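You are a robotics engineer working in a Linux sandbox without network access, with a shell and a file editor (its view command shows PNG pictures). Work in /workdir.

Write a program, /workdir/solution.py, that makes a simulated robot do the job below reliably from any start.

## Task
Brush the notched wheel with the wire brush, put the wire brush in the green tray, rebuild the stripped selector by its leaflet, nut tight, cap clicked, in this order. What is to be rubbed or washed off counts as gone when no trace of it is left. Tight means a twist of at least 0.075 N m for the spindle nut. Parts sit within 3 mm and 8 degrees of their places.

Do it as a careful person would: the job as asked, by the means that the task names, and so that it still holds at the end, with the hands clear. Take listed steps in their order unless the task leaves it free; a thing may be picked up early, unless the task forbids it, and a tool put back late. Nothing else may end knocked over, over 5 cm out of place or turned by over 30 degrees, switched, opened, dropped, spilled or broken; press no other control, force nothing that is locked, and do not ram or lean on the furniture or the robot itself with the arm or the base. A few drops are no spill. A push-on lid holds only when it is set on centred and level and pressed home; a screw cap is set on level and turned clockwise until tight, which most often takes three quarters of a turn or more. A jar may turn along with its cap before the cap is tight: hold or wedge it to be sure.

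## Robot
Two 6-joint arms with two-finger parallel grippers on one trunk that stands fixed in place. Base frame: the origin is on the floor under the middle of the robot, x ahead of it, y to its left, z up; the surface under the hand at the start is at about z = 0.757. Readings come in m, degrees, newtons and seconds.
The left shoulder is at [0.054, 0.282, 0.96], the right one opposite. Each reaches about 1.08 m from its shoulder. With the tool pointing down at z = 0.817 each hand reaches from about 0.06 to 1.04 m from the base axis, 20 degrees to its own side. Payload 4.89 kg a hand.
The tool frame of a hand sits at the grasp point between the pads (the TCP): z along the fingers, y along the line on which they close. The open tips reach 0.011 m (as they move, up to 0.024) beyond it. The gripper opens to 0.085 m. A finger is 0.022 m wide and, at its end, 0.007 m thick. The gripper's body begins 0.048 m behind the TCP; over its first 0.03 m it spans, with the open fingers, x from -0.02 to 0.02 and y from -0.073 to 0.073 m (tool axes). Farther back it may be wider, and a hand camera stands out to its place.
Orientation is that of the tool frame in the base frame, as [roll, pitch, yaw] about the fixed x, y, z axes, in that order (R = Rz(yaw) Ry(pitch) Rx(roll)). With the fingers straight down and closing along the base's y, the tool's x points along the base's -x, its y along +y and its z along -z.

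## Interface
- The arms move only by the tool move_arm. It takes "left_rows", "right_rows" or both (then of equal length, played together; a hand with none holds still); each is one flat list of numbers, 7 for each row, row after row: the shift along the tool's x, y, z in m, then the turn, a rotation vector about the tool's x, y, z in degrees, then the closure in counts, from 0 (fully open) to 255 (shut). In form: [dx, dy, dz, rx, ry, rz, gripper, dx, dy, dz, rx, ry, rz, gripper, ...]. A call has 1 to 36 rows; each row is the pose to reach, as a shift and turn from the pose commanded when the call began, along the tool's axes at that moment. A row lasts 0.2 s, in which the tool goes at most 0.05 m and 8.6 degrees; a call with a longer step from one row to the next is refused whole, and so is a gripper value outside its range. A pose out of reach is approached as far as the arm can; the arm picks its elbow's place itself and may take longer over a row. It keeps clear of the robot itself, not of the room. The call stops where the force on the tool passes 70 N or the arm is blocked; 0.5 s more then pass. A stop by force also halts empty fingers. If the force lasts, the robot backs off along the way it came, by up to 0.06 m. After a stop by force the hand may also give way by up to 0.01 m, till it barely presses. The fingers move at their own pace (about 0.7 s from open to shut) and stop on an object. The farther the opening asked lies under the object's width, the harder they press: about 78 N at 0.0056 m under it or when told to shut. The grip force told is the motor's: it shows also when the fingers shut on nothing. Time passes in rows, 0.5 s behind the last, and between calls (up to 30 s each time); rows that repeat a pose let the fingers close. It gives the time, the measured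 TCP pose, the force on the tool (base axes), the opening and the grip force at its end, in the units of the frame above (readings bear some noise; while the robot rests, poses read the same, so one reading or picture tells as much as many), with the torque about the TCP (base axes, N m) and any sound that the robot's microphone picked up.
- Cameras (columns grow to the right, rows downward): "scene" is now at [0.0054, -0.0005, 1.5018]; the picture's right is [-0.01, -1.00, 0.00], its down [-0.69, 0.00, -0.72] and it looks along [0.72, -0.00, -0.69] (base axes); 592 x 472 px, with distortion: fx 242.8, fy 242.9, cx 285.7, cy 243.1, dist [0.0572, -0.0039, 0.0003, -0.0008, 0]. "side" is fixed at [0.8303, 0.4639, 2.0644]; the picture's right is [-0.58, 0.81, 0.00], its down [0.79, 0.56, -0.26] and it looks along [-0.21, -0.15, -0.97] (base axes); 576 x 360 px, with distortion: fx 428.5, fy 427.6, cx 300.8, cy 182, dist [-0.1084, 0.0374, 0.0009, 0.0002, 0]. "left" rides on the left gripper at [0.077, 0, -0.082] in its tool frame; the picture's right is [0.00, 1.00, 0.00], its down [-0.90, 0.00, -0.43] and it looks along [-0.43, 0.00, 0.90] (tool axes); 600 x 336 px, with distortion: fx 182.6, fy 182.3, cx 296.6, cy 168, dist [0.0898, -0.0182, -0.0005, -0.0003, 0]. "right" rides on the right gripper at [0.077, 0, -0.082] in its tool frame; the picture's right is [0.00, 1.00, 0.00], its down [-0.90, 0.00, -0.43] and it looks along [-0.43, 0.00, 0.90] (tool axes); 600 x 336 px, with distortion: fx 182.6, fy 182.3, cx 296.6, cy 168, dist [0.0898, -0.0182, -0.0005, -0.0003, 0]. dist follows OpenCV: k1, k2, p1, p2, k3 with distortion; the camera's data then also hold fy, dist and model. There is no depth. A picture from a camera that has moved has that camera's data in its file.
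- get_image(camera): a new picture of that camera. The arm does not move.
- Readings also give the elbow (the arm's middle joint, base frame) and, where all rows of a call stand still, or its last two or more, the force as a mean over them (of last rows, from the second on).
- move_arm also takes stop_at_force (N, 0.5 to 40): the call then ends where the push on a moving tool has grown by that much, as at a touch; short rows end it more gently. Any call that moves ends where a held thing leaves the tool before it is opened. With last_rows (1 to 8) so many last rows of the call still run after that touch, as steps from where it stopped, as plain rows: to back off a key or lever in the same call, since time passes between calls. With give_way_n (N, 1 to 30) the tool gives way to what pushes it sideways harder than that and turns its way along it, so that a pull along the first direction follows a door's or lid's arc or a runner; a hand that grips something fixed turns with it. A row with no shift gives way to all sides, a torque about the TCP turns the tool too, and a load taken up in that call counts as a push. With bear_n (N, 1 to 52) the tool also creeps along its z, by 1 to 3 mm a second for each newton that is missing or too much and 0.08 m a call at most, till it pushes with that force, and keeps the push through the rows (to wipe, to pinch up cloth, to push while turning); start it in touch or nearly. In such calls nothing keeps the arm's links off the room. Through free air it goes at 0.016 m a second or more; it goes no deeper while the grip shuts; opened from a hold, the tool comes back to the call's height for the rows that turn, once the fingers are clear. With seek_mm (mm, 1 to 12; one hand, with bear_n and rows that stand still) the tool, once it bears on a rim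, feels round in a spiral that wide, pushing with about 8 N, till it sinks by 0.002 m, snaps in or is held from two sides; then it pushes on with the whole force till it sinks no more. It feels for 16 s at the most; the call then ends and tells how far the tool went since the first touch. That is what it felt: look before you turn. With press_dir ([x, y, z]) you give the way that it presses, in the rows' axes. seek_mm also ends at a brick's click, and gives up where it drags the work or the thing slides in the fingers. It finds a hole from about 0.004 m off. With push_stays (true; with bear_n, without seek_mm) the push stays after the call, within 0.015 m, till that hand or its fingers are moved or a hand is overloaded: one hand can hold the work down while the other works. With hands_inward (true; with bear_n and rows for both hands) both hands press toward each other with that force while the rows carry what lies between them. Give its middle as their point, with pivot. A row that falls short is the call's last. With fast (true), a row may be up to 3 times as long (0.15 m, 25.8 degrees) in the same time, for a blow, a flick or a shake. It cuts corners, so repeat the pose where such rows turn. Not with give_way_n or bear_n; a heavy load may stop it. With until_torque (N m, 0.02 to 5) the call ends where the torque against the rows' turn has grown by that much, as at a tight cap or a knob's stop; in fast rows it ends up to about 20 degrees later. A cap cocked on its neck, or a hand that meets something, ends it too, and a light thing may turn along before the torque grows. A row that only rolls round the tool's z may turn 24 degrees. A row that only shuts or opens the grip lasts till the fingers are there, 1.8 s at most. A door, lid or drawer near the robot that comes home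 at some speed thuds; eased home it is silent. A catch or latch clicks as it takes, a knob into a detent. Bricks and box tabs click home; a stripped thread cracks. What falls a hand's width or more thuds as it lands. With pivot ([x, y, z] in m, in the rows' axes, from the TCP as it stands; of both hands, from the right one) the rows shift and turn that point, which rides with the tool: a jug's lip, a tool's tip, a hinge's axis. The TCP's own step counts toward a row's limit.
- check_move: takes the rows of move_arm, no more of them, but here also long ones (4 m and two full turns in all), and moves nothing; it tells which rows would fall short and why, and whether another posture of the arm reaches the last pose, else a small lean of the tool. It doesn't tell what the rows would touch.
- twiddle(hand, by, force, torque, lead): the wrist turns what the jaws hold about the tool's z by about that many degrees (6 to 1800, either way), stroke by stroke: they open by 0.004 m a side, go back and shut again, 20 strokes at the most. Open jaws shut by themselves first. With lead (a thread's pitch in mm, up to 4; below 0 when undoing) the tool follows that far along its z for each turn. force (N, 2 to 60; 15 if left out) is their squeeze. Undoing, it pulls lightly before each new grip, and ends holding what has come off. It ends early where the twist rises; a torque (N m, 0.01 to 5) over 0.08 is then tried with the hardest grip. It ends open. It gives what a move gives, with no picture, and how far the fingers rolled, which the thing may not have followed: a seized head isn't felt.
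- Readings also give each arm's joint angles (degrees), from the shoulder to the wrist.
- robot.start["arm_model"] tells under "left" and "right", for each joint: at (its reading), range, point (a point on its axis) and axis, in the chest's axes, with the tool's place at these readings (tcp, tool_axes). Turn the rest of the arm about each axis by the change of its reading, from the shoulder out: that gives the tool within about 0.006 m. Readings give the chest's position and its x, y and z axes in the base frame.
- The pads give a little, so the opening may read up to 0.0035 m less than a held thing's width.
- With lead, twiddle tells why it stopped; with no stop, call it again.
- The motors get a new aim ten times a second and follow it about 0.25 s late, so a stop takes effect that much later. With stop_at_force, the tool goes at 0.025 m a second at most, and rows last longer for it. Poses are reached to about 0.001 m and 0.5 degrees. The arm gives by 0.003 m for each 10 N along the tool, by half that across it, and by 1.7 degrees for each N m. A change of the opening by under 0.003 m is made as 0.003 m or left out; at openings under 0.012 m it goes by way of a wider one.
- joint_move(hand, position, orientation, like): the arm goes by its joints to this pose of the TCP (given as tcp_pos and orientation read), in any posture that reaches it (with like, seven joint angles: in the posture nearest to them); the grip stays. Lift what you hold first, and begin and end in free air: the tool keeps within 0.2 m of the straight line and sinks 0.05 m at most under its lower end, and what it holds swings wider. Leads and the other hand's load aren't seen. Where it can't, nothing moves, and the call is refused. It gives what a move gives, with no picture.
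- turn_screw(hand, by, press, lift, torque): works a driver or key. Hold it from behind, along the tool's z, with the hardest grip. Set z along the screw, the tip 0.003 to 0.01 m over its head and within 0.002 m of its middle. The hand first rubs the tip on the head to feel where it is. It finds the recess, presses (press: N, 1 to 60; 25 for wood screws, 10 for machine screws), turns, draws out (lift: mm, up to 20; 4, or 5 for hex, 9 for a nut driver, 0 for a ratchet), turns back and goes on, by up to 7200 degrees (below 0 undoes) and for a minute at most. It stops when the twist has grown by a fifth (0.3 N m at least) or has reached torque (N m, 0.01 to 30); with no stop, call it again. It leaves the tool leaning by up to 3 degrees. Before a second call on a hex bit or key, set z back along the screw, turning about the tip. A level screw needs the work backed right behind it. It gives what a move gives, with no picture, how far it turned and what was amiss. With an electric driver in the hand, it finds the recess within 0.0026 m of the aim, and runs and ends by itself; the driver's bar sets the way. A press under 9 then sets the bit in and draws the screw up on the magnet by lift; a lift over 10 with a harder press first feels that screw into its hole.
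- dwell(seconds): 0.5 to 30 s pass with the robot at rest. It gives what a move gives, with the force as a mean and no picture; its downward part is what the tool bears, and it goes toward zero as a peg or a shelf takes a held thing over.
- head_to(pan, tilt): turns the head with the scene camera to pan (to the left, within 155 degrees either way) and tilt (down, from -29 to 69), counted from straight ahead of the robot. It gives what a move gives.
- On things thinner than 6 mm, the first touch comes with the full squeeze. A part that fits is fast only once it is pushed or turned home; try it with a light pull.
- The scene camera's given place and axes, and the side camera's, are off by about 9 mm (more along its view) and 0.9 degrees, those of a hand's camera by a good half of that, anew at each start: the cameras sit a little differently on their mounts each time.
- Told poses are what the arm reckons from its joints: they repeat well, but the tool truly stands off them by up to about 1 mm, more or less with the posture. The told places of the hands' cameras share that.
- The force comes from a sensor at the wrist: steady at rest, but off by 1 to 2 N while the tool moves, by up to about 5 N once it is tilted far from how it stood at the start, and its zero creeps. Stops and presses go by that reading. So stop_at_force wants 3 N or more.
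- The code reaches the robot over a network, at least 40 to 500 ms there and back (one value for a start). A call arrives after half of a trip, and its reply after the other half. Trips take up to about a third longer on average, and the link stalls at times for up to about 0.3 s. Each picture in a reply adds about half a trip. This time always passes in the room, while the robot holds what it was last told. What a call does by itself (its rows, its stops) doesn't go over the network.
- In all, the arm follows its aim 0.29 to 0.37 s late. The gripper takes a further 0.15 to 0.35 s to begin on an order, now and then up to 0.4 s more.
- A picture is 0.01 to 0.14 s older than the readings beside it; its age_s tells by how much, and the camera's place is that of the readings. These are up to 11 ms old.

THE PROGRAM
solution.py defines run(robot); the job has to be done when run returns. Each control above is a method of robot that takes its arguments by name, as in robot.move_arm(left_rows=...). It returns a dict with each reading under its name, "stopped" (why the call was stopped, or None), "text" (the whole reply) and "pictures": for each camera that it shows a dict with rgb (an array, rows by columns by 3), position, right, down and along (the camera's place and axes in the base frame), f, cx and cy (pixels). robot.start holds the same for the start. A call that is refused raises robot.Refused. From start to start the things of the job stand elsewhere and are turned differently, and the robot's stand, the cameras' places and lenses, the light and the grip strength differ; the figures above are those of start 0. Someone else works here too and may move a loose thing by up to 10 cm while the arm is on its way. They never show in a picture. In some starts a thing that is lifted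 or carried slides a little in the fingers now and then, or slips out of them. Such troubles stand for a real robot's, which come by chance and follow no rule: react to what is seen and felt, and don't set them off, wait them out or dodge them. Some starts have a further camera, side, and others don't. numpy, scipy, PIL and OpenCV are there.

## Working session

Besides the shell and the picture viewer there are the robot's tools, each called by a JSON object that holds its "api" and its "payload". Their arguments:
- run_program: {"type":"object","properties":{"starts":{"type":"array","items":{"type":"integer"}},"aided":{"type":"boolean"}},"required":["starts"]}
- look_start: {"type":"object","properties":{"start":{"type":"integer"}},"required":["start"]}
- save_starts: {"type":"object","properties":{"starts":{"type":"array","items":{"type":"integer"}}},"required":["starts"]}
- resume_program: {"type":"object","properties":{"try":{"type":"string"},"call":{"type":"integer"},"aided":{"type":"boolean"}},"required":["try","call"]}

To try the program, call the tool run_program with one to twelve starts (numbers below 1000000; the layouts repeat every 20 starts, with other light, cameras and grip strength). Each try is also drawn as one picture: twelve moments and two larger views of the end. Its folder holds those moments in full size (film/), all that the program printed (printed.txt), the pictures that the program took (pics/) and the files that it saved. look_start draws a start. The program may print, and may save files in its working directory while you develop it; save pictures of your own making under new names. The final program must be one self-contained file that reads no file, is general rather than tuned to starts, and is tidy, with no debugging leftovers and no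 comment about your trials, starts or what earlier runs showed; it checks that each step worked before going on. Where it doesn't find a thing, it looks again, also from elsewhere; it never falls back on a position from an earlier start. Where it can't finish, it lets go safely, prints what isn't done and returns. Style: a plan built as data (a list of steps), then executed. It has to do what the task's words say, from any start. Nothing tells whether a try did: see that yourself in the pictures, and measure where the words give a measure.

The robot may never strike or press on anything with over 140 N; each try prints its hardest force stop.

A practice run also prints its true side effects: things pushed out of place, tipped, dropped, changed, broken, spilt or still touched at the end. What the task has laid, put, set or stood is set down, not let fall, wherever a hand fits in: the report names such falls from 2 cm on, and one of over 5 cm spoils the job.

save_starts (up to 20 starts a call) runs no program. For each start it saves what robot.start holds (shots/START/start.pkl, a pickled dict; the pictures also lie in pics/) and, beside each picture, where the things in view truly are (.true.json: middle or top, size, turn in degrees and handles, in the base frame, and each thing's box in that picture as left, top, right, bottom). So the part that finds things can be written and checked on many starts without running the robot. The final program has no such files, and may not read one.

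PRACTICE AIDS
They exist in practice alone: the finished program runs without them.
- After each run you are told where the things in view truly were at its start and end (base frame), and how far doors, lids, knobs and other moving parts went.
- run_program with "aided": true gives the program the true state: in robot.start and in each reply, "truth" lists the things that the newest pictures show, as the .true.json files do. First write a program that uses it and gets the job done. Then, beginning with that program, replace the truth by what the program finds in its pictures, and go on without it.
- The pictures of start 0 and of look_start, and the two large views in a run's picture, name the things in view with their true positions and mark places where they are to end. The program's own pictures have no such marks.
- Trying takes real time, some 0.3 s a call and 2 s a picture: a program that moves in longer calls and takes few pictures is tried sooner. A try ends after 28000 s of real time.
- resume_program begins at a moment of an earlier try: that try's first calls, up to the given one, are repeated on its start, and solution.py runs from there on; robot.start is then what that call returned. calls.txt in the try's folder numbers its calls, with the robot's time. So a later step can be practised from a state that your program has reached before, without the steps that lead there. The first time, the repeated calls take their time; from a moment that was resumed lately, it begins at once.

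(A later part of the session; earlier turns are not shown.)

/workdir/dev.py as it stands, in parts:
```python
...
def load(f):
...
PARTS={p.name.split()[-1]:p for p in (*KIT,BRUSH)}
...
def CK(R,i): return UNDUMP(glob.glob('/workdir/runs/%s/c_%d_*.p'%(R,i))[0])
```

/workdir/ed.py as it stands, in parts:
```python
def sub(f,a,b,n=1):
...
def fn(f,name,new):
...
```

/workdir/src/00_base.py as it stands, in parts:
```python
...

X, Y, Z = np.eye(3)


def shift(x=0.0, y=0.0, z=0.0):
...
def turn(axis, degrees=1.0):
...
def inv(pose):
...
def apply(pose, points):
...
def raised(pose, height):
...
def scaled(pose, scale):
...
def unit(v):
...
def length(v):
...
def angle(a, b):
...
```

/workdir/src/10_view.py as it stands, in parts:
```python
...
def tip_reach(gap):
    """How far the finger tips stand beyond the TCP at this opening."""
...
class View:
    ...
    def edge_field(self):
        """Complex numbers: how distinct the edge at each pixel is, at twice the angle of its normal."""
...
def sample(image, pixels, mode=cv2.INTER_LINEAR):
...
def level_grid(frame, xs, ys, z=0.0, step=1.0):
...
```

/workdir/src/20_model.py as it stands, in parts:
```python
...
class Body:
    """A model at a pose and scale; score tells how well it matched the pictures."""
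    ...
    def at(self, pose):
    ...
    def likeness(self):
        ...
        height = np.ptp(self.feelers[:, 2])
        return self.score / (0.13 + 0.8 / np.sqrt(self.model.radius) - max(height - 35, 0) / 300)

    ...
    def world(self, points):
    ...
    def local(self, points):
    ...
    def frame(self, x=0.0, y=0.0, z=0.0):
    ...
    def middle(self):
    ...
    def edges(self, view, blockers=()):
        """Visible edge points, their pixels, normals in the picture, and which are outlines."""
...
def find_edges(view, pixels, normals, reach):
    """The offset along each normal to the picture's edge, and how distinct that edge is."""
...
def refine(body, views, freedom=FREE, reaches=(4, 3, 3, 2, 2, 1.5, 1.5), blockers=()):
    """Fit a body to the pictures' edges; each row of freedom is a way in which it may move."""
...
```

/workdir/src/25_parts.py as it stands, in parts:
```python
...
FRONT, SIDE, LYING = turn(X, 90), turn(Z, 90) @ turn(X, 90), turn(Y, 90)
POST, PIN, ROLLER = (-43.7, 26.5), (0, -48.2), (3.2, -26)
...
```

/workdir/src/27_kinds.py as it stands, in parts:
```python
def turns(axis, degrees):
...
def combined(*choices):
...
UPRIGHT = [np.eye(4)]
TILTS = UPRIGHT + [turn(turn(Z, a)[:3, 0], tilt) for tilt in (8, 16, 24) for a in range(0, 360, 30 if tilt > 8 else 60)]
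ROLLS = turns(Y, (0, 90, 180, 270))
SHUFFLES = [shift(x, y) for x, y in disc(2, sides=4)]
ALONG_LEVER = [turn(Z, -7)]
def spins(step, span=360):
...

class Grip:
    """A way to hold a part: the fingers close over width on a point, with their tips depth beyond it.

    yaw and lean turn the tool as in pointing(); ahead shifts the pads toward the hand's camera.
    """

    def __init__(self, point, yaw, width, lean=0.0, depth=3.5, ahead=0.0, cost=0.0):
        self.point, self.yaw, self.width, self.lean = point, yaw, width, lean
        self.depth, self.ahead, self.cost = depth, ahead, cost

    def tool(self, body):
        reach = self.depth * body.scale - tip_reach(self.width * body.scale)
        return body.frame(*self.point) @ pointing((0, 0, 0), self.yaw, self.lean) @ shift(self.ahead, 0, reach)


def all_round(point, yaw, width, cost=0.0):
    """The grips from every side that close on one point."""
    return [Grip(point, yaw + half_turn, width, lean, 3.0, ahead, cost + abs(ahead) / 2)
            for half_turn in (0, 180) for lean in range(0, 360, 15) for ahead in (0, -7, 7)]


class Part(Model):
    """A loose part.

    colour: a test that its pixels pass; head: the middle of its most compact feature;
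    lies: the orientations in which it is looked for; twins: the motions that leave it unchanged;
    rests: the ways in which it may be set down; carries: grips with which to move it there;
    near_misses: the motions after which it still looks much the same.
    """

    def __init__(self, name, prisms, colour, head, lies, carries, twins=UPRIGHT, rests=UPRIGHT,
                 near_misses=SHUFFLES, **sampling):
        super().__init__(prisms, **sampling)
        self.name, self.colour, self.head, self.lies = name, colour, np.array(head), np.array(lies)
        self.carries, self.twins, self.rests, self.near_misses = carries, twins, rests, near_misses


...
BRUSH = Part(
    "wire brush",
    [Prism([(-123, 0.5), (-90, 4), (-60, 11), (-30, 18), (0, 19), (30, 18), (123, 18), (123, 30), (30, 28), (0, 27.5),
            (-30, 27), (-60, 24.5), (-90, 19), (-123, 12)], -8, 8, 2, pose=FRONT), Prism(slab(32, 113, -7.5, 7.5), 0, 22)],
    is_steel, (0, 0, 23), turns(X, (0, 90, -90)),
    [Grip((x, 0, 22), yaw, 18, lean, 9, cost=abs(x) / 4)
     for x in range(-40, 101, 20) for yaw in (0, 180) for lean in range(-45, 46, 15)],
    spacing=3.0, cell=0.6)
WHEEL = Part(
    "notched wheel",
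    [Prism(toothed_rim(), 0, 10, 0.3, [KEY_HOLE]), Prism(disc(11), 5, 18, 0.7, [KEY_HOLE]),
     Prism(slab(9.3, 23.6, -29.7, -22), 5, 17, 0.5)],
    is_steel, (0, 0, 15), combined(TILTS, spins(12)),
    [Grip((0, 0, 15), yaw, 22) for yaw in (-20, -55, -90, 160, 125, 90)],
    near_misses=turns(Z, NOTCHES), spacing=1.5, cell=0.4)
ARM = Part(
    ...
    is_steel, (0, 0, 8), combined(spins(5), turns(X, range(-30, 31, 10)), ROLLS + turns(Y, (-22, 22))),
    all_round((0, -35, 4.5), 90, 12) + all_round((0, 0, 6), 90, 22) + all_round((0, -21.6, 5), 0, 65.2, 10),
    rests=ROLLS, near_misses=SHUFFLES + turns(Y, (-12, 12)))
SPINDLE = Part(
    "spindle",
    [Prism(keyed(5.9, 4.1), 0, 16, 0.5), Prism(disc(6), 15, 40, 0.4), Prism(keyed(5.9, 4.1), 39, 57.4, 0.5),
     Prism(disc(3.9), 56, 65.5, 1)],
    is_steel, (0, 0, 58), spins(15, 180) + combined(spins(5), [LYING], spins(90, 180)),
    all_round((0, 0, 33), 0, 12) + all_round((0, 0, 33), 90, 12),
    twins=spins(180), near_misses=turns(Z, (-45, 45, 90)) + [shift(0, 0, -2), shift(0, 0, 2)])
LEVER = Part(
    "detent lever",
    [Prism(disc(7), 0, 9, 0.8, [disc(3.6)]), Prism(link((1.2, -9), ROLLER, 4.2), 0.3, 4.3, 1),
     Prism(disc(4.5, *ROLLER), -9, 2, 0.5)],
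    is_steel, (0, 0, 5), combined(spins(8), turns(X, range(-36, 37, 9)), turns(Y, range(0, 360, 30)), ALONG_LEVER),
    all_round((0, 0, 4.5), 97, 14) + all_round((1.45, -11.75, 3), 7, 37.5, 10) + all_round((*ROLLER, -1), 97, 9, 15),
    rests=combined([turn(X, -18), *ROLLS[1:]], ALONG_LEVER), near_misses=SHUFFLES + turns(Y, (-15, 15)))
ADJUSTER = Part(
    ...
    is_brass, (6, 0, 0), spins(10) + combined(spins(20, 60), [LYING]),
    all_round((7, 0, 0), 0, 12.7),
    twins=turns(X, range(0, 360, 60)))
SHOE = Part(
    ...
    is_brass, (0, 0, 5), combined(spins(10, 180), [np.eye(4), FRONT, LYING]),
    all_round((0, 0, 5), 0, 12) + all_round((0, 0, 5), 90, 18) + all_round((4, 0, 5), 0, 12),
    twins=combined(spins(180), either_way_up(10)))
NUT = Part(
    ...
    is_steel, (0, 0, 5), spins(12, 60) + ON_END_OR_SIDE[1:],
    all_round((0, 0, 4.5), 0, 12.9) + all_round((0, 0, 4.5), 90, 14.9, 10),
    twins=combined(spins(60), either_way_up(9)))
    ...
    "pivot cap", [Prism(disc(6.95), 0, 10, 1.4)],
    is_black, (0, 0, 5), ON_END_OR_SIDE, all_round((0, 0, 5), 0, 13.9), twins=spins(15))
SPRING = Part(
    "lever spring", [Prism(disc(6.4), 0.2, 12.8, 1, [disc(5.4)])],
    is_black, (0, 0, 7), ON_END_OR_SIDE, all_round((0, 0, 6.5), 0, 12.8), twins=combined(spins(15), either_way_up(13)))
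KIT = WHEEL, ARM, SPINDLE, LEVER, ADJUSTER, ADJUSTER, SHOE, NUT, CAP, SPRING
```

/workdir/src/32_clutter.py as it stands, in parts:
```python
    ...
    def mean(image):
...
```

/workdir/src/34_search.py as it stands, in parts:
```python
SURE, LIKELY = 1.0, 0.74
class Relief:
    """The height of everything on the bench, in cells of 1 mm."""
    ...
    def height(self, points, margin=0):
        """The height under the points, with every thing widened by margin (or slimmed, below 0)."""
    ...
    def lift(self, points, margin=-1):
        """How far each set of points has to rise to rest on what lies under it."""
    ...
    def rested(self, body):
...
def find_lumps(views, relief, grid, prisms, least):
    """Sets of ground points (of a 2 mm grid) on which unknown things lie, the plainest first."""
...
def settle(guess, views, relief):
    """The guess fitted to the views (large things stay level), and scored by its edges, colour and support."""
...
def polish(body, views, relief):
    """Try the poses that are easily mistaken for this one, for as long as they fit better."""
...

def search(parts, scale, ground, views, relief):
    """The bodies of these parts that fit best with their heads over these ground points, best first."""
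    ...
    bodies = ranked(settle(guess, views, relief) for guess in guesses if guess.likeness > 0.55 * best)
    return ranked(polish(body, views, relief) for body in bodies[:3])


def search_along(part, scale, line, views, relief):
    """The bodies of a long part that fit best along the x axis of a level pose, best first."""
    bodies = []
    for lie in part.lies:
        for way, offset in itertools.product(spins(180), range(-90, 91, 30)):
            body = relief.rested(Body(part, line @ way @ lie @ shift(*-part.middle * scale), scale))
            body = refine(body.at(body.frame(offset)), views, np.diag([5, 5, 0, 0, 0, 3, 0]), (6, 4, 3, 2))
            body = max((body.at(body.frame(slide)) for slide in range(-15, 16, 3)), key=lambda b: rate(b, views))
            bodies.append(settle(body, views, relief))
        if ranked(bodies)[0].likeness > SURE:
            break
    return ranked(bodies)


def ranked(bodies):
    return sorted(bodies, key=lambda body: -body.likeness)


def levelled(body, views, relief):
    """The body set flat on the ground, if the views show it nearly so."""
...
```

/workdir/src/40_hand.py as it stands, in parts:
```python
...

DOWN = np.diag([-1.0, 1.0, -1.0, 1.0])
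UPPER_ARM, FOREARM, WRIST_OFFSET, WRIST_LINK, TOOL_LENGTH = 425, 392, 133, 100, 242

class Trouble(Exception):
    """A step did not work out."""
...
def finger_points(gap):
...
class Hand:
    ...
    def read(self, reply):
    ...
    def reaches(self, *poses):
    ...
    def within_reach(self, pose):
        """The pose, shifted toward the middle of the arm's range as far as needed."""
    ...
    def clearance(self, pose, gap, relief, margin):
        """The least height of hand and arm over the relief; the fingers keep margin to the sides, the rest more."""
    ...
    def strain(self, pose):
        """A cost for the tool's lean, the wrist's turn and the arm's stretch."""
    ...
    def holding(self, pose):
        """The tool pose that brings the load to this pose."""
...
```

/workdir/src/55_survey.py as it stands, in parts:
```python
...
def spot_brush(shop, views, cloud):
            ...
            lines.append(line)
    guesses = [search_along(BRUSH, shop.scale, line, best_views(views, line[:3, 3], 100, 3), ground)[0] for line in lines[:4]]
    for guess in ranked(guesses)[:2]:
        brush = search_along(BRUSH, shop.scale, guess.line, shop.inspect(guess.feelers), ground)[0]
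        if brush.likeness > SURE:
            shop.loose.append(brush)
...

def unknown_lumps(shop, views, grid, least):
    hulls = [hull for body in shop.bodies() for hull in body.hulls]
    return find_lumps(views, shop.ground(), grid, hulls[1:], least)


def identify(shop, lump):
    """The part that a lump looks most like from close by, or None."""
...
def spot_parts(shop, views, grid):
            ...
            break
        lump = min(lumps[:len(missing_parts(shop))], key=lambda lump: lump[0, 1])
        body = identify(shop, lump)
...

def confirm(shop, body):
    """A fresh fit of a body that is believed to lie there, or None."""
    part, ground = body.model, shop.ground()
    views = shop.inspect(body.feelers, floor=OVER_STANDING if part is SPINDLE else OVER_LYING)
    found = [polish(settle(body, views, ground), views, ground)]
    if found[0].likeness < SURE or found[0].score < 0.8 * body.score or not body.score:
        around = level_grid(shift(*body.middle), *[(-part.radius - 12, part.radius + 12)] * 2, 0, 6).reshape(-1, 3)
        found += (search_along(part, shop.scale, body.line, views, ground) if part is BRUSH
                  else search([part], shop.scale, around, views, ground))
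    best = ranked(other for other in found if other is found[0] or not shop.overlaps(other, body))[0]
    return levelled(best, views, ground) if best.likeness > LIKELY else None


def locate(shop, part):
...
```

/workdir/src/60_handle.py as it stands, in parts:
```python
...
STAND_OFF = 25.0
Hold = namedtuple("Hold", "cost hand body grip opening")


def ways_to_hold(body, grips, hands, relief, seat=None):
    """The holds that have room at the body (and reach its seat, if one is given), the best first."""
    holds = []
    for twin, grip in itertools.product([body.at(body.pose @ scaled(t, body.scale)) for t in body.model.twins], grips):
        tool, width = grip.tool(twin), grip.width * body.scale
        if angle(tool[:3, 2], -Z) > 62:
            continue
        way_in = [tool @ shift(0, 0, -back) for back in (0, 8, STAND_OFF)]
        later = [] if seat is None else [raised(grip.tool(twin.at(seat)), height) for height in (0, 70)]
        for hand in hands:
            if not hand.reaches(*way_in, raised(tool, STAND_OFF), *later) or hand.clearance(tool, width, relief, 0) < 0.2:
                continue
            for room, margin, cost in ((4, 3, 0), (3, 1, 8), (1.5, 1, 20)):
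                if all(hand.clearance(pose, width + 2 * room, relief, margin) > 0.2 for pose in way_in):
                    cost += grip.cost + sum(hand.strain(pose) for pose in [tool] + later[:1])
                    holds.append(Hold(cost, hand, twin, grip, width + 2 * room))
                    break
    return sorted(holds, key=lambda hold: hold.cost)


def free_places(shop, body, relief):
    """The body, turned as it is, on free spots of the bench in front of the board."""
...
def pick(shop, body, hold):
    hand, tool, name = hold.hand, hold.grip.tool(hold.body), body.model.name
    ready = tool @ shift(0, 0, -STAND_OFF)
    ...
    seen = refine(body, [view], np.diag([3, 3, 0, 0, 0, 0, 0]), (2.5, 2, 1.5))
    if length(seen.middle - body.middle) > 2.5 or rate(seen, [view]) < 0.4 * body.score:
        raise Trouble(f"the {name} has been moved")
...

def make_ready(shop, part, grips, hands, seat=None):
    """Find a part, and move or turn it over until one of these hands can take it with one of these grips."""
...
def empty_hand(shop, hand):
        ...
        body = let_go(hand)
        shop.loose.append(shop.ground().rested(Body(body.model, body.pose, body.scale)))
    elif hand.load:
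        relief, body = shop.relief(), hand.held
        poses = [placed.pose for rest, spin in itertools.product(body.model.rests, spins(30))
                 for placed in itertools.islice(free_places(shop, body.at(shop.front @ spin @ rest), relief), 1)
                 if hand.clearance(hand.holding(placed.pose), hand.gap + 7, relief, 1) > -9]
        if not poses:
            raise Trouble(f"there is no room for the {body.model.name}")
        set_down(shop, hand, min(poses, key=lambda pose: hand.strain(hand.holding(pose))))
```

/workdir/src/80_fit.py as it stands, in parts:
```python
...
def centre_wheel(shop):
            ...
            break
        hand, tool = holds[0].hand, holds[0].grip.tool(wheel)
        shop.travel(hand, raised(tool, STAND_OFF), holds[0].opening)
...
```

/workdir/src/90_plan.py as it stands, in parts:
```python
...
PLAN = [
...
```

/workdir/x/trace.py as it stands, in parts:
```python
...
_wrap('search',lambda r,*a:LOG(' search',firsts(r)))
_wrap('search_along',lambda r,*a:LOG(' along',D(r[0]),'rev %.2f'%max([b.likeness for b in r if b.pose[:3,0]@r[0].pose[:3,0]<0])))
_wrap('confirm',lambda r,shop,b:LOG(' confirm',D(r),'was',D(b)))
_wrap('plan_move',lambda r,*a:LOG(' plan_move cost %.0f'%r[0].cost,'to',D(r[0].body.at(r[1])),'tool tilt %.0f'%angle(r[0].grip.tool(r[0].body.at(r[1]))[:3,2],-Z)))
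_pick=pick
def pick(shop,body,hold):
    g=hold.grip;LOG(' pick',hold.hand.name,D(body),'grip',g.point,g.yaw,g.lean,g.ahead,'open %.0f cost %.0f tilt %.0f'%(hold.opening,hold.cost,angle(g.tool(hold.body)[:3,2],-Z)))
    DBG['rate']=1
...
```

View /workdir/v/a.png

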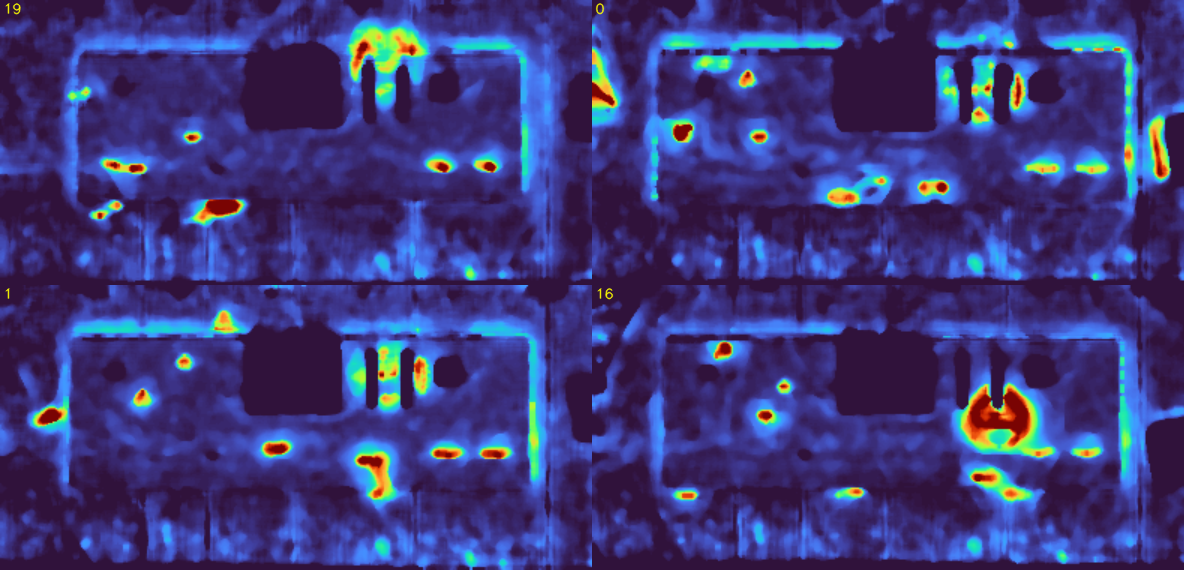

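```bash
cd /workdir && cat > t.py <<'E'
from ed import *
# perception
sub('55',"lump = min(lumps[:len(missing_parts(shop))], key=lambda lump: lump[0, 1])","lump = min(lumps[:max(1, len(missing_parts(shop)) - 2 * len(passed) - 1)], key=lambda lump: lump[0, 1])")
fn('55','unknown_lumps','''
def unknown_lumps(shop, views, grid, least):
    hulls, clutter = [hull for body in shop.bodies() for hull in body.hulls], Relief(shop.bench, (), shop.clutter)
    lumps = find_lumps(views, shop.ground(), grid, hulls[1:], least)
    return [lump for lump in lumps if np.median(clutter.height(lump, 25)) < shop.bench + 45]
''')
sub('20',"return self.score / (0.13 + 0.8 / np.sqrt(self.model.radius) - max(height - 35, 0) / 300)",
 "return self.score / (0.13 + 0.8 / np.sqrt(min(self.model.radius, 55)) - np.clip(height - 35, 0, 30) / 300)")
fn('34','rate','''
def rate(body, views, blockers=(), known=()):
    """How well the body's edges show in the views, from 0 to 1.

    Long straight edges count for less, and those that it shares with known bodies not at all.
    """
    total, weights = 0, 5.0
    for view in views:
        _, pixels, normals, outline, _ = body.edges(view, blockers)
        if len(pixels):
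            offsets, trust = find_edges(view, pixels, normals, 1.5)
            field = view.edge_field.view(np.float32).reshape(*view.free.shape, 2)
            along = unit(sample(field, pixels + normals * offsets[:, None])) @ [1, 1j] * (normals @ [1, -1j]) ** 2
            rarity = ((normals @ normals.T > 0.96).mean(1) + 0.03) ** -0.6
            weight = np.where(outline, 1, 0.6) * rarity / rarity.mean()
            for other in known:
                _, taken, across, _, _ = other.edges(view)
                apart = pixels[:, None] - taken
                weight[((np.abs((apart * across).sum(2)) < 1.5) & (length(apart) < 6) & (np.abs(normals @ across.T) > 0.94)).any(1)] = 0
            total += weight @ (trust * np.exp(-0.5 * (offsets / 0.6) ** 2) * along.real.clip(0) ** 4)
            weights += weight.sum()
    return total / weights
''')
sub('34','''def search(parts,''','''def on_own_merit(body, views, relief):
    """The body, scored without the edges that it borrows from the things round it."""
    share = rate(body, views, known=relief.bodies) / (rate(body, views) + 1e-9)
    return Body(body.model, body.pose, body.scale, body.score * min(share, 1))


def search(parts,''')
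sub('34',"return ranked(polish(body, views, relief) for body in bodies[:3])","return ranked(on_own_merit(polish(body, views, relief), views, relief) for body in bodies[:3])")
fn('34','search_along','''
def search_along(part, scale, line, views, relief):
    """The body of a long part that fits best along the x axis of a level pose.

    It loses score if it fits nearly as well the other way round, as on any long thing.
    """
    bodies = []
    for lie in part.lies:
        for way, offset in itertools.product(spins(180), range(-90, 91, 30)):
            body = relief.rested(Body(part, line @ way @ lie @ shift(*-part.middle * scale), scale))
            body = refine(body.at(body.frame(offset)), views, np.diag([5, 5, 0, 0, 0, 3, 0]), (6, 4, 3, 2))
            body = max((body.at(body.frame(slide)) for slide in range(-15, 16, 3)), key=lambda b: rate(b, views))
            bodies.append(settle(body, views, relief))
        best = ranked(bodies)[0]
        if best.likeness > 1.3 * SURE:
            break
    rival = max(body.score for body in bodies if body.pose[:3, 0] @ best.pose[:3, 0] < 0)
    return Body(part, best.pose, scale, min(best.score, 3 * best.score - 2.5 * rival))
''')
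sub('55',"100, 3), ground)[0] for line","100, 3), ground) for line")
sub('55',"shop.inspect(guess.feelers), ground)[0]","shop.inspect(guess.feelers), ground)")
sub('55',"if brush.likeness > SURE:","if brush.likeness > LIKELY:")
fn('55','confirm','''
def confirm(shop, body):
    """A fresh fit of a body that is believed to lie there, or None."""
    part, ground = body.model, shop.ground()
    views = shop.inspect(body.feelers, floor=OVER_STANDING if part is SPINDLE else OVER_LYING)
    best = on_own_merit(polish(settle(body, views, ground), views, ground), views, ground)
    if best.likeness < (SURE if body.score else 1.4 * SURE) or best.score < 0.8 * body.score:
        around = level_grid(shift(*body.middle), *[(-part.radius - 12, part.radius + 12)] * 2, 0, 6).reshape(-1, 3)
        found = ([search_along(part, shop.scale, body.line, views, ground)] if part is BRUSH
                 else search([part], shop.scale, around, views, ground))
        best = ranked([best] + [other for other in found if not shop.overlaps(other, body)])[0]
    return levelled(best, views, ground) if best.likeness > LIKELY else None
''')
# grips
fn('27','Grip','''
class Grip:
    """A way to hold a part: the fingers close over width on a point, with their tips depth beyond it.

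    yaw and roll turn the line on which they close, and lean swings the tool about that line;
    ahead shifts the pads toward the hand's camera. A rough grip may be eased to keep off the ground.
    """

    def __init__(self, point, yaw, width, lean=0.0, depth=3.5, ahead=0.0, cost=0.0, roll=0.0, rough=False):
        self.point, self.width, self.depth, self.ahead, self.cost, self.rough = point, width, depth, ahead, cost, rough
        self.attitude = turn(Z, yaw) @ turn(X, roll) @ turn(Y, -lean) @ DOWN

    def tool(self, body):
        reach = self.depth * body.scale - tip_reach(self.width * body.scale)
        return body.frame(*self.point) @ self.attitude @ shift(self.ahead, 0, reach)

    def eased(self, body):
        """Tool poses for this grip, with their costs: as it is, shallower, and closing level."""
        tool, point = self.tool(body), body.world(self.point)
        yield self.cost, tool
        if self.rough:
            yield self.cost + 10, raised(tool, 2)
            slope = 90 - angle(tool[:3, 1], Z)
            if 2 < abs(slope) < 21:
                level = shift(*point) @ turn(unit(np.cross(Z, tool[:3, 1])), slope) @ shift(*-point) @ tool
                yield self.cost + abs(slope), level
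                yield self.cost + abs(slope) + 10, raised(level, 2)
''')
fn('27','all_round','''
def all_round(point, yaw, width, cost=0.0, roll=0.0):
    """The rough grips from every side that close on one point."""
    return [Grip(point, yaw, width, lean, 3.0, ahead, cost + abs(ahead) / 2, roll + half_turn, rough=True)
            for half_turn in (0, 180) for lean in range(0, 360, 10) for ahead in (0, -7.5, 7.5)]
''')
sub('40',"DOWN = np.diag([-1.0, 1.0, -1.0, 1.0])\n","")
sub('00',"X, Y, Z = np.eye(3)\n","X, Y, Z = np.eye(3)\nDOWN = np.diag([-1.0, 1.0, -1.0, 1.0])\n")
sub('27','''    rests: the ways in which it may be set down; carries: grips with which to move it there;
    near_misses: the motions after which it still looks much the same.''','''    rests: how it is to be set down, then the ways between; carries: grips with which to move it there;
    passes: pairs of grips for handing it over; near_misses: the motions after which it looks much the same.''')
sub('27',"rests=UPRIGHT,\n                 near_misses=SHUFFLES, **sampling):","rests=UPRIGHT, passes=(),\n                 near_misses=SHUFFLES, **sampling):")
sub('27',"self.carries, self.twins, self.rests, self.near_misses = carries, twins, rests, near_misses","self.carries, self.twins, self.rests, self.passes, self.near_misses = carries, twins, rests, passes, near_misses")
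sub('27','''     for x in range(-40, 101, 20) for yaw in (0, 180) for lean in range(-45, 46, 15)],
''','''     for x in range(-40, 101, 20) for yaw in (0, 180) for lean in range(-45, 46, 15)]
    + all_round((-15, 0, 23), 0, 9, 20, roll=90) + all_round((70, 0, 14.5), 0, 29, 40, roll=90),
    passes=list(itertools.product(all_round((-15, 0, 23), 0, 9, roll=90)[::27],
                                  [Grip((60, 0, 22), yaw, 18, depth=9) for yaw in (0, 180)])),
''')
sub('27','''combined(TILTS, spins(12)),
    [Grip((0, 0, 15), yaw, 22) for yaw in (-20, -55, -90, 160, 125, 90)],
''','''combined(TILTS + ROLLS[2:3], spins(12)),
    [Grip((0, 0, 15), yaw, 22) for yaw in (-20, -55, -90, 160, 125, 90)]
    + [Grip((0, 0, 5), yaw, 77, 180, cost=20) for yaw in (-30, 0, 30, 150, 180, 210)],
    passes=[(Grip((0, 0, 5), yaw, 77, 30, roll=180), Grip((0, 0, 16), yaw, 22, 30, 3, -6)) for yaw in (-20, 160)],
''')
sub('27','''all_round((0, -21.6, 5), 0, 65.2, 10),
    rests=ROLLS,''','''all_round((0, -21.6, 5), 0, 65.2, 10)
    + all_round((0, 0, 6), 90, 12, roll=90),
    rests=turns(Y, (0, 90, -90)),''')
sub('27',"all_round((0, 0, 33), 0, 12) + all_round((0, 0, 33), 90, 12),","all_round((0, 0, 28), 0, 12) + all_round((0, 0, 28), 90, 12) + all_round((0, 0, 32.7), 0, 65.5, roll=90),")
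sub('27','''all_round((*ROLLER, -1), 97, 9, 15),
    rests=combined([turn(X, -18), *ROLLS[1:]], ALONG_LEVER),''','''all_round((*ROLLER, 1.5), 97, 9, 15)
    + all_round((0, 0, 4.5), 97, 9, roll=90),
    rests=combined([turn(X, -18), *turns(Y, (90, -90))], ALONG_LEVER),''')
sub('27',"    all_round((7, 0, 0), 0, 12.7),\n","    all_round((7, 0, 0), 0, 12.7) + all_round((7, 0, 0), 0, 11, roll=90) + all_round((0, 0, 0), 90, 28, 10),\n")
sub('27',"all_round((4, 0, 5), 0, 12),","all_round((4, 0, 5), 0, 12)\n    + all_round((0, 0, 5), 0, 10, roll=90),")
sub('27',"all_round((0, 0, 4.5), 90, 14.9, 10),","all_round((0, 0, 4.5), 90, 14.9, 10) + all_round((0, 0, 4.5), 0, 9, roll=90),")
sub('27',"ON_END_OR_SIDE, all_round((0, 0, 5), 0, 13.9), twins","ON_END_OR_SIDE, all_round((0, 0, 5), 0, 13.9) + all_round((0, 0, 5), 0, 10, roll=90),\n    twins")
sub('27',"ON_END_OR_SIDE, all_round((0, 0, 6.5), 0, 12.8), twins","ON_END_OR_SIDE, all_round((0, 0, 6.5), 0, 12.8) + all_round((0, 0, 6.5), 0, 13, roll=90),\n    twins")
# handling
sub('60','Hold = namedtuple("Hold", "cost hand body grip opening")','''STEEPEST = 62.0


class Hold(namedtuple("Hold", "cost hand body tool grip opening")):
    def tool_at(self, pose):
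        """The tool's pose once the body is at this pose."""
        return pose @ inv(self.body.pose) @ self.tool''')
fn('60','ways_to_hold','''
def ways_to_hold(body, grips, hands, relief, seat=None):
    """The holds that have room at the body (and reach its seat, if one is given), the best first."""
    def finger_room(twin, grip):
        width = grip.width * body.scale
        tools = [(cost, tool) for cost, tool in grip.eased(twin) if relief.lift(apply(tool, finger_points(round(width))), 0) < -0.2]
        for (room, margin, extra), (cost, tool) in itertools.product(((4, 3, 0), (3, 1, 8), (1.5, 1, 20)), tools):
            if relief.lift(apply(tool, finger_points(round(width + 2 * room))), margin) < -0.2:
                yield cost + extra, tool, width + 2 * room, margin

    holds = []
    for twin, grip in itertools.product([body.at(body.pose @ scaled(t, body.scale)) for t in body.model.twins], grips):
        if not points_down(twin.pose @ grip.attitude):
            continue
        for (cost, tool, opening, margin), hand in itertools.product(sorted(finger_room(twin, grip), key=cost_of)[:1], hands):
            later = [] if seat is None else [raised(grip.tool(twin.at(seat)), height) for height in (0, 70)]
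            if hand.reaches(raised(tool, STAND_OFF), *later) and all(
                    hand.clearance(tool @ shift(0, 0, -back), opening, relief, margin) > 0.2 for back in (0, 8, STAND_OFF)):
                holds.append(Hold(cost + sum(map(hand.strain, [tool] + later[:1])), hand, twin, tool, grip, opening))
    return sorted(holds, key=cost_of)
''')
sub('60','def ways_to_hold(','''def cost_of(choice):
    return choice[0]


def points_down(tool):
    return tool[2, 2] < -np.cos(np.radians(STEEPEST))


def ways_to_hold(''')
fn('60','free_places','''
def free_places(shop, body, rests, relief):
    """The body on a free spot of the bench in front of the board, in each of these rests and turned all round."""
    for rest, spin in itertools.product(rests, spins(30)):
        turned = body.at(shop.front @ spin @ rest)
        for aside, back in itertools.product((0, 70, -70, 140, -140, 210, -210), (0, -35)):
            placed = body.at(shift(*apply(shop.front, (back, aside, 0)) - [*turned.middle[:2], turned.foot]) @ turned.pose)
            if lies_free(shop, placed, relief) and apply(inv(shop.front), placed.feelers)[:, 0].min() > -80:
                yield placed
                break
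''')
sub('60','def free_places(','''def lies_free(shop, body, relief):
    return relief.height(body.feelers, 30).max() < shop.bench + 1


def free_places(''')
fn('60','plan_move','''
def plan_move(holds, places, relief):
    """The best of these holds and places (given with their costs) for moving a body, or None."""
    pairs = [(hold, cost, pose, hold.tool_at(pose)) for hold in holds for cost, pose in places]
    pairs = [(hold.cost + cost + hold.hand.strain(tool), hold, pose, tool) for hold, cost, pose, tool in pairs if points_down(tool)]
    best = np.inf, None
    for cost, hold, pose, tool in sorted(pairs, key=cost_of):
        if cost >= best[0]:
            break
        drop = max(0.0, 0.5 - hold.hand.clearance(tool, hold.opening, relief, 1))
        if drop < 10:
            best = min(best, (cost + 4 * drop, (hold, pose)), key=cost_of)
    return best[1]


def plan_pass(shop, body, relief):
    """A hold, the other hand's grip and a pose in the air for handing a body over, or None."""
    plans, front = [], shop.front
    for giving, taking in body.model.passes:
        for hold in ways_to_hold(body, [giving], shop.hands, relief):
            giver, taker = hold.hand, shop.other(hold.hand)
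            a, b = giving.attitude[:3, 2], taking.attitude[:3, 2]
            attitude = np.eye(4)
            attitude[:3, :3] = Rotation.align_vectors([-Z, Y * giver.side], [unit(a + b), unit(b - a)])[0].as_matrix()
            for back, yaw in itertools.product((0, 50, 100), (0, 25, -25)):
                pose = front @ shift(back, 0, 130) @ turn(Z, yaw) @ attitude
                tools = hold.tool_at(pose), taking.tool(body.at(pose))
                if giver.is_clear(tools[0], relief, hold.opening) and taker.is_clear(tools[1], relief, 40):
                    plans.append((hold.cost + giver.strain(tools[0]) + taker.strain(tools[1]) + abs(yaw), hold, taking, pose))
    return min(plans, key=cost_of)[1:] if plans else None
''')
sub('60',"hand, tool, name = hold.hand, hold.grip.tool(hold.body), body.model.name","hand, tool, name = hold.hand, hold.tool, body.model.name")
sub('60',"if length(seen.middle - body.middle) > 2.5 or","if length(seen.middle - body.middle) > 2.3 + body.model.radius / 30 or")
fn('60','make_ready','''
def pass_over(shop, giver, grip, pose):
    """Hand the load over at this pose; gives the hand that has it then."""
    taker = shop.other(giver)
    shop.travel(giver, giver.holding(pose))
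    check_hold(giver)
    body = giver.held
    tool, width = grip.tool(body), grip.width * body.scale
    shop.travel(taker, taker.within_reach(tool @ shift(0, 0, -150)), width + 14)
    taker.go(tool @ shift(0, 0, -STAND_OFF))
    if not taker.touch(tool, force=6, step=4):
        taker.grip(0)
    if abs(taker.gap - width) > 3:
        taker.grip(width + 14)
        taker.go(tool @ shift(0, 0, -100), step=10)
        shop.park(taker)
        raise Trouble(f"the {body.model.name} could not be handed over")
    taker.load = body.at(inv(tool) @ body.pose)
    let_go(giver)
    giver.go(giver.within_reach(giver.aim @ shift(0, 0, -100)))
    shop.park(giver)
    return taker


def rearrange(shop, body, grips, hands, seat):
    """Move a body one stage nearer to being taken with one of the grips: upright, on its side or into the open."""
    part, relief = body.model, shop.relief(without=body)
    free_hands = [hand for hand in shop.hands if not hand.load]
    holds = ways_to_hold(body, part.carries, free_hands, relief)

    def move_to(rests):
        return plan_move(holds, [(0, placed.pose) for placed in free_places(shop, body, rests, relief)], relief)

    move = plan_move(holds, [(hold.cost, placed.pose) for placed in free_places(shop, body, part.rests[:1], relief)
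                             for hold in ways_to_hold(placed, grips, hands, relief, seat)[:1]], relief)
    if not move and angle(body.pose[:3, 2], Z) > 115:
        move = move_to(part.rests[1:])
    handover = not move and len(free_hands) == 2 and plan_pass(shop, body, relief)
    if handover:
        hold, grip, pose = handover
        pick(shop, body, hold)
        return empty_hand(shop, pass_over(shop, hold.hand, grip, pose))
    if not move and len(free_hands) == 2:
        move = move_to([shift(*-body.pose[:3, 3]) @ body.pose])
    if not move:
        raise Trouble(f"no hand can get at the {part.name}")
    hold, pose = move
    pick(shop, body, hold)
    return set_down(shop, hold.hand, pose)


def make_ready(shop, part, grips, hands, seat=None):
    """Find a part, and move or turn it over until one of these hands can take it with one of these grips."""
    for _ in range(5):
        body = locate(shop, part)
        holds = ways_to_hold(body, grips, hands, shop.relief(without=body), seat)
        if holds:
            return body, holds[0]
        rearrange(shop, body, grips, hands, seat)
    raise Trouble(f"the {part.name} does not come to lie right")
''')
sub('60','''        poses = [placed.pose for rest, spin in itertools.product(body.model.rests, spins(30))
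                 for placed in itertools.islice(free_places(shop, body.at(shop.front @ spin @ rest), relief), 1)
                 if hand.clearance(hand.holding(placed.pose), hand.gap + 7, relief, 1) > -9]
        if not poses:
            raise Trouble(f"there is no room for the {body.model.name}")
        set_down(shop, hand, min(poses, key=lambda pose: hand.strain(hand.holding(pose))))''','''        for rest in (*body.model.rests, DOWN @ hand.load.pose):
            poses = [placed.pose for placed in free_places(shop, body, [rest], relief) if points_down(hand.holding(placed.pose))
                     and hand.clearance(hand.holding(placed.pose), hand.gap + 7, relief, 1) > -10]
            if poses:
                return set_down(shop, hand, min(poses, key=lambda pose: hand.strain(hand.holding(pose))))
        raise Trouble(f"there is no room for the {body.model.name}")''')
sub('60','''        shop.loose.append(shop.ground().rested(Body(body.model, body.pose, body.scale)))''','''        fallen = body.line @ body.model.rests[0] @ shift(*-body.model.middle)
        shop.loose.append(shop.ground().rested(Body(body.model, fallen, body.scale)))''')
sub('80',"hand, tool = holds[0].hand, holds[0].grip.tool(wheel)","hand, tool = holds[0].hand, holds[0].tool")
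sub('x/trace.py',"""_wrap('search_along',lambda r,*a:LOG(' along',D(r[0]),'rev %.2f'%max([b.likeness for b in r if b.pose[:3,0]@r[0].pose[:3,0]<0])))""","_wrap('search_along',lambda r,*a:LOG(' along',D(r)))")
sub('x/trace.py',"""lambda r,*a:LOG(' plan_move cost %.0f'%r[0].cost,'to',D(r[0].body.at(r[1])),'tool tilt %.0f'%angle(r[0].grip.tool(r[0].body.at(r[1]))[:3,2],-Z)))""","""lambda r,*a:r and LOG(' plan_move to',D(r[0].body.at(r[1])),'tool tilt %.0f'%angle(r[0].tool_at(r[1])[:3,2],-Z)))\n_wrap('pass_over',lambda r,*a:LOG(' passed to',r.name,r.gap,r.force))""")
sub('x/trace.py',"""LOG(' pick',hold.hand.name,D(body),'grip',g.point,g.yaw,g.lean,g.ahead,'open %.0f cost %.0f tilt %.0f'%(hold.opening,hold.cost,angle(g.tool(hold.body)[:3,2],-Z)))""","""LOG(' pick',hold.hand.name,'w',g.width,'ah',g.ahead,'open %.0f cost %.0f tilt %.0f'%(hold.opening,hold.cost,angle(hold.tool[:3,2],-Z)))""")
E
python3 t.py; cat > cov.py <<'E'
# offline coverage of regrasp planning
exec(open('dev.py').read())
shop=CK('026_start3',10);rng=np.random.default_rng(int(os.environ.get('S',0)));shop.loose=[b for b in shop.loose if b.model is BRUSH]
c=shop.board.local(shop.clutter);shop.clutter=shop.clutter[((np.abs(c[:,0]-10)>350)|(c[:,1]>100))&(KDTree(shop.clutter).query_ball_point(shop.clutter,15,return_length=True)>9)]
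G={s.details['part']:(s.details['grips'],shop.hands,shop.housing.pose@scaled(s.details['seat'],shop.scale)) for s in PLAN if 'part' in s.details};G[BRUSH]=(BRUSH_GRIPS,[shop.right],None)
out=[]
def locate(shop,part): return next(b for b in shop.loose if b.model is part)
def pick(shop,body,hold):
    hold.hand.load=hold.body.at(inv(hold.tool)@hold.body.pose);hold.hand.gap=hold.grip.width;hold.hand.reply={'stopped':None};shop.loose.remove(body);out.append('%s w%g c%.0f t%.0f'%(hold.hand.name[0],hold.grip.width,hold.cost,angle(hold.tool[:3,2],-Z)))
def set_down(shop,hand,pose):
    t=hand.holding(pose);out.append('>t%.0f d%.0f;'%(angle(t[:3,2],-Z),max(0,-hand.clearance(t,hand.gap,shop.relief(),0))));b=hand.load.at(pose);hand.load=None
    if b.model is LEVER and abs(pose[2,2])<.1: b=shop.ground().rested(b.at(pose@turn(Z,5.5*np.sign(-pose[2,0]))))
    shop.loose.append(b)
def pass_over(shop,giver,grip,pose):
    t=shop.other(giver);b=giver.load.at(pose);t.load=b.at(inv(grip.tool(b))@pose);t.gap=grip.width;t.reply={'stopped':None};giver.load=None;out.append('PASS');return t
A=ALONG_LEVER[0]
O={'lever':[turn(X,-18)@A,turn(Y,90)@turn(Z,5.5)@A,turn(Y,-90)@turn(Z,-5.5)@A,turn(X,12)@turn(Y,180)@A],'arm':[np.eye(4),turn(Y,90)@turn(Z,6),turn(X,-8)@turn(Y,180)],'spindle':[LYING,LYING@turn(Z,60)],'shoe':[FRONT,LYING],'nut':[FRONT],'cap':[FRONT],'spring':[FRONT],'adjuster':[np.eye(4),LYING],'wheel':[turn(X,180)],'brush':turns(X,(90,-90))}
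for n in sys.argv[1:]:
  p=PARTS[n]
  for i,o in enumerate(O[n]):
    for where in os.environ.get('WH','free edge').split():
        b=Body(p,shop.board.frame(rng.uniform(-250,250),-100 if p is not BRUSH else -230)@turn(Z,rng.uniform(0,360) if p is not BRUSH else 10)@o@shift(*-p.middle),shop.scale)
        if where=='edge': b=b.at(shift(*shop.board.pose[:3,1]*(-145.5-shop.board.local(b.feelers)[:,1].max())*shop.scale)@b.pose)
        b=b.at(raised(b.pose,shop.ground().lift(b.world(p.skin))));shop.loose=[b];out.clear();t0=time.time();shop.left.load=shop.right.load=None
        try: make_ready(shop,p,*G[p]);out.append('OK')
        except Trouble as e: out.append('!!'+str(e))
        print(n,i,where,*out,'%.0fs'%(time.time()-t0),flush=True)
E
python3 cov.py lever arm spindle wheel brush & python3 cov.py shoe nut adjuster cap spring > /tmp/o2; wait; cat /tmp/o2
```

```text
lever 0 free OK 0s
lever 0 edge l w14 c18 t2 >t2 d0; OK 1s
lever 1 free l w9 c19 t5 >t5 d0; l w9 c16 t1 >t1 d0; l w9 c17 t6 >t6 d0; l w9 c16 t2 >t2 d0; l w9 c17 t2 >t3 d0; !!the detent lever does not come to lie right 5s
lever 1 edge l w9 c30 t4 >t4 d0; l w9 c16 t1 >t1 d0; l w9 c16 t3 >t3 d0; l w9 c16 t2 >t2 d0; l w9 c16 t2 >t3 d0; !!the detent lever does not come to lie right 5s
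lever 2 free l w9 c18 t5 >t5 d0; l w9 c16 t1 >t1 d0; l w9 c17 t6 >t7 d0; l w9 c16 t2 >t2 d0; l w9 c17 t3 >t2 d0; !!the detent lever does not come to lie right 5s
lever 2 edge l w9 c21 t5 >t5 d0; l w9 c16 t1 >t1 d0; l w9 c17 t6 >t6 d0; l w9 c16 t2 >t2 d0; l w9 c17 t3 >t2 d0; !!the detent lever does not come to lie right 4s
lever 3 free l w37.5 c71 t60 >t30 d5; r w9 c18 t5 >t5 d0; r w9 c16 t1 >t1 d0; r w9 c16 t3 >t3 d0; r w9 c16 t2 >t2 d0; !!the detent lever does not come to lie right 5s
lever 3 edge l w9 c51 t8 >t8 d0; r w37.5 c60 t60 >t30 d5; l w9 c18 t4 >t4 d0; l w9 c16 t1 >t1 d0; l w9 c16 t3 >t4 d0; !!the detent lever does not come to lie right 4s
arm 0 free OK 0s
arm 0 edge l w22 c22 t0 >t0 d0; OK 0s
arm 1 free l w65.2 c60 t50 >t40 d4; OK 1s
arm 1 edge l w65.2 c55 t30 >t60 d6; OK 1s
arm 2 free l w65.2 c49 t60 >t30 d1; r w65.2 c43 t50 >t40 d4; OK 2s
arm 2 edge r w65.2 c60 t40 >t50 d5; l w65.2 c42 t50 >t40 d4; OK 2s
spindle 0 free l w12 c28 t40 >t50 d0; OK 1s
spindle 0 edge l w12 c33 t40 >t50 d0; OK 0s
spindle 1 free l w65.5 c19 t0 >t0 d0; l w65.5 c16 t0 >t0 d0; l w65.5 c16 t0 >t0 d0; l w65.5 c16 t0 >t0 d0; l w65.5 c16 t0 >t0 d0; !!the spindle does not come to lie right 2s
spindle 1 edge !!no hand can get at the spindle 0s
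wheel 0 free l w77 c37 t0 >t0 d0; r w77 c22 t30 PASS >t30 d0; OK 1s
wheel 0 edge r w77 c38 t0 >t0 d0; r w77 c22 t30 PASS >t30 d0; OK 1s
brush 0 free l w9 c17 t0 PASS >t0 d0; OK 1s
brush 0 edge l w9 c18 t0 PASS >t0 d0; OK 0s
brush 1 free l w9 c20 t0 PASS >t0 d0; OK 1s
brush 1 edge l w9 c19 t0 PASS >t0 d0; OK 1s
shoe 0 free l w18 c41 t60 >t30 d7; OK 2s
shoe 0 edge l w18 c53 t50 >t40 d9; OK 1s
shoe 1 free r w12 c30 t30 >t60 d0; OK 3s
shoe 1 edge l w12 c22 t30 >t60 d0; OK 2s
nut 0 free l w14.9 c48 t60 >t30 d7; OK 3s
nut 0 edge r w14.9 c61 t60 >t30 d7; OK 1s
adjuster 0 free OK 0s
adjuster 0 edge !!no hand can get at the cable adjuster 0s
adjuster 1 free l w12.7 c31 t30 >t60 d6; OK 3s
adjuster 1 edge l w12.7 c36 t30 >t60 d6; OK 1s
cap 0 free l w13.9 c39 t60 >t30 d7; OK 5s
cap 0 edge !!no hand can get at the pivot cap 1s
spring 0 free l w12.8 c38 t60 >t30 d6; OK 8s
spring 0 edge r w12.8 c49 t60 >t30 d6; OK 3s
```

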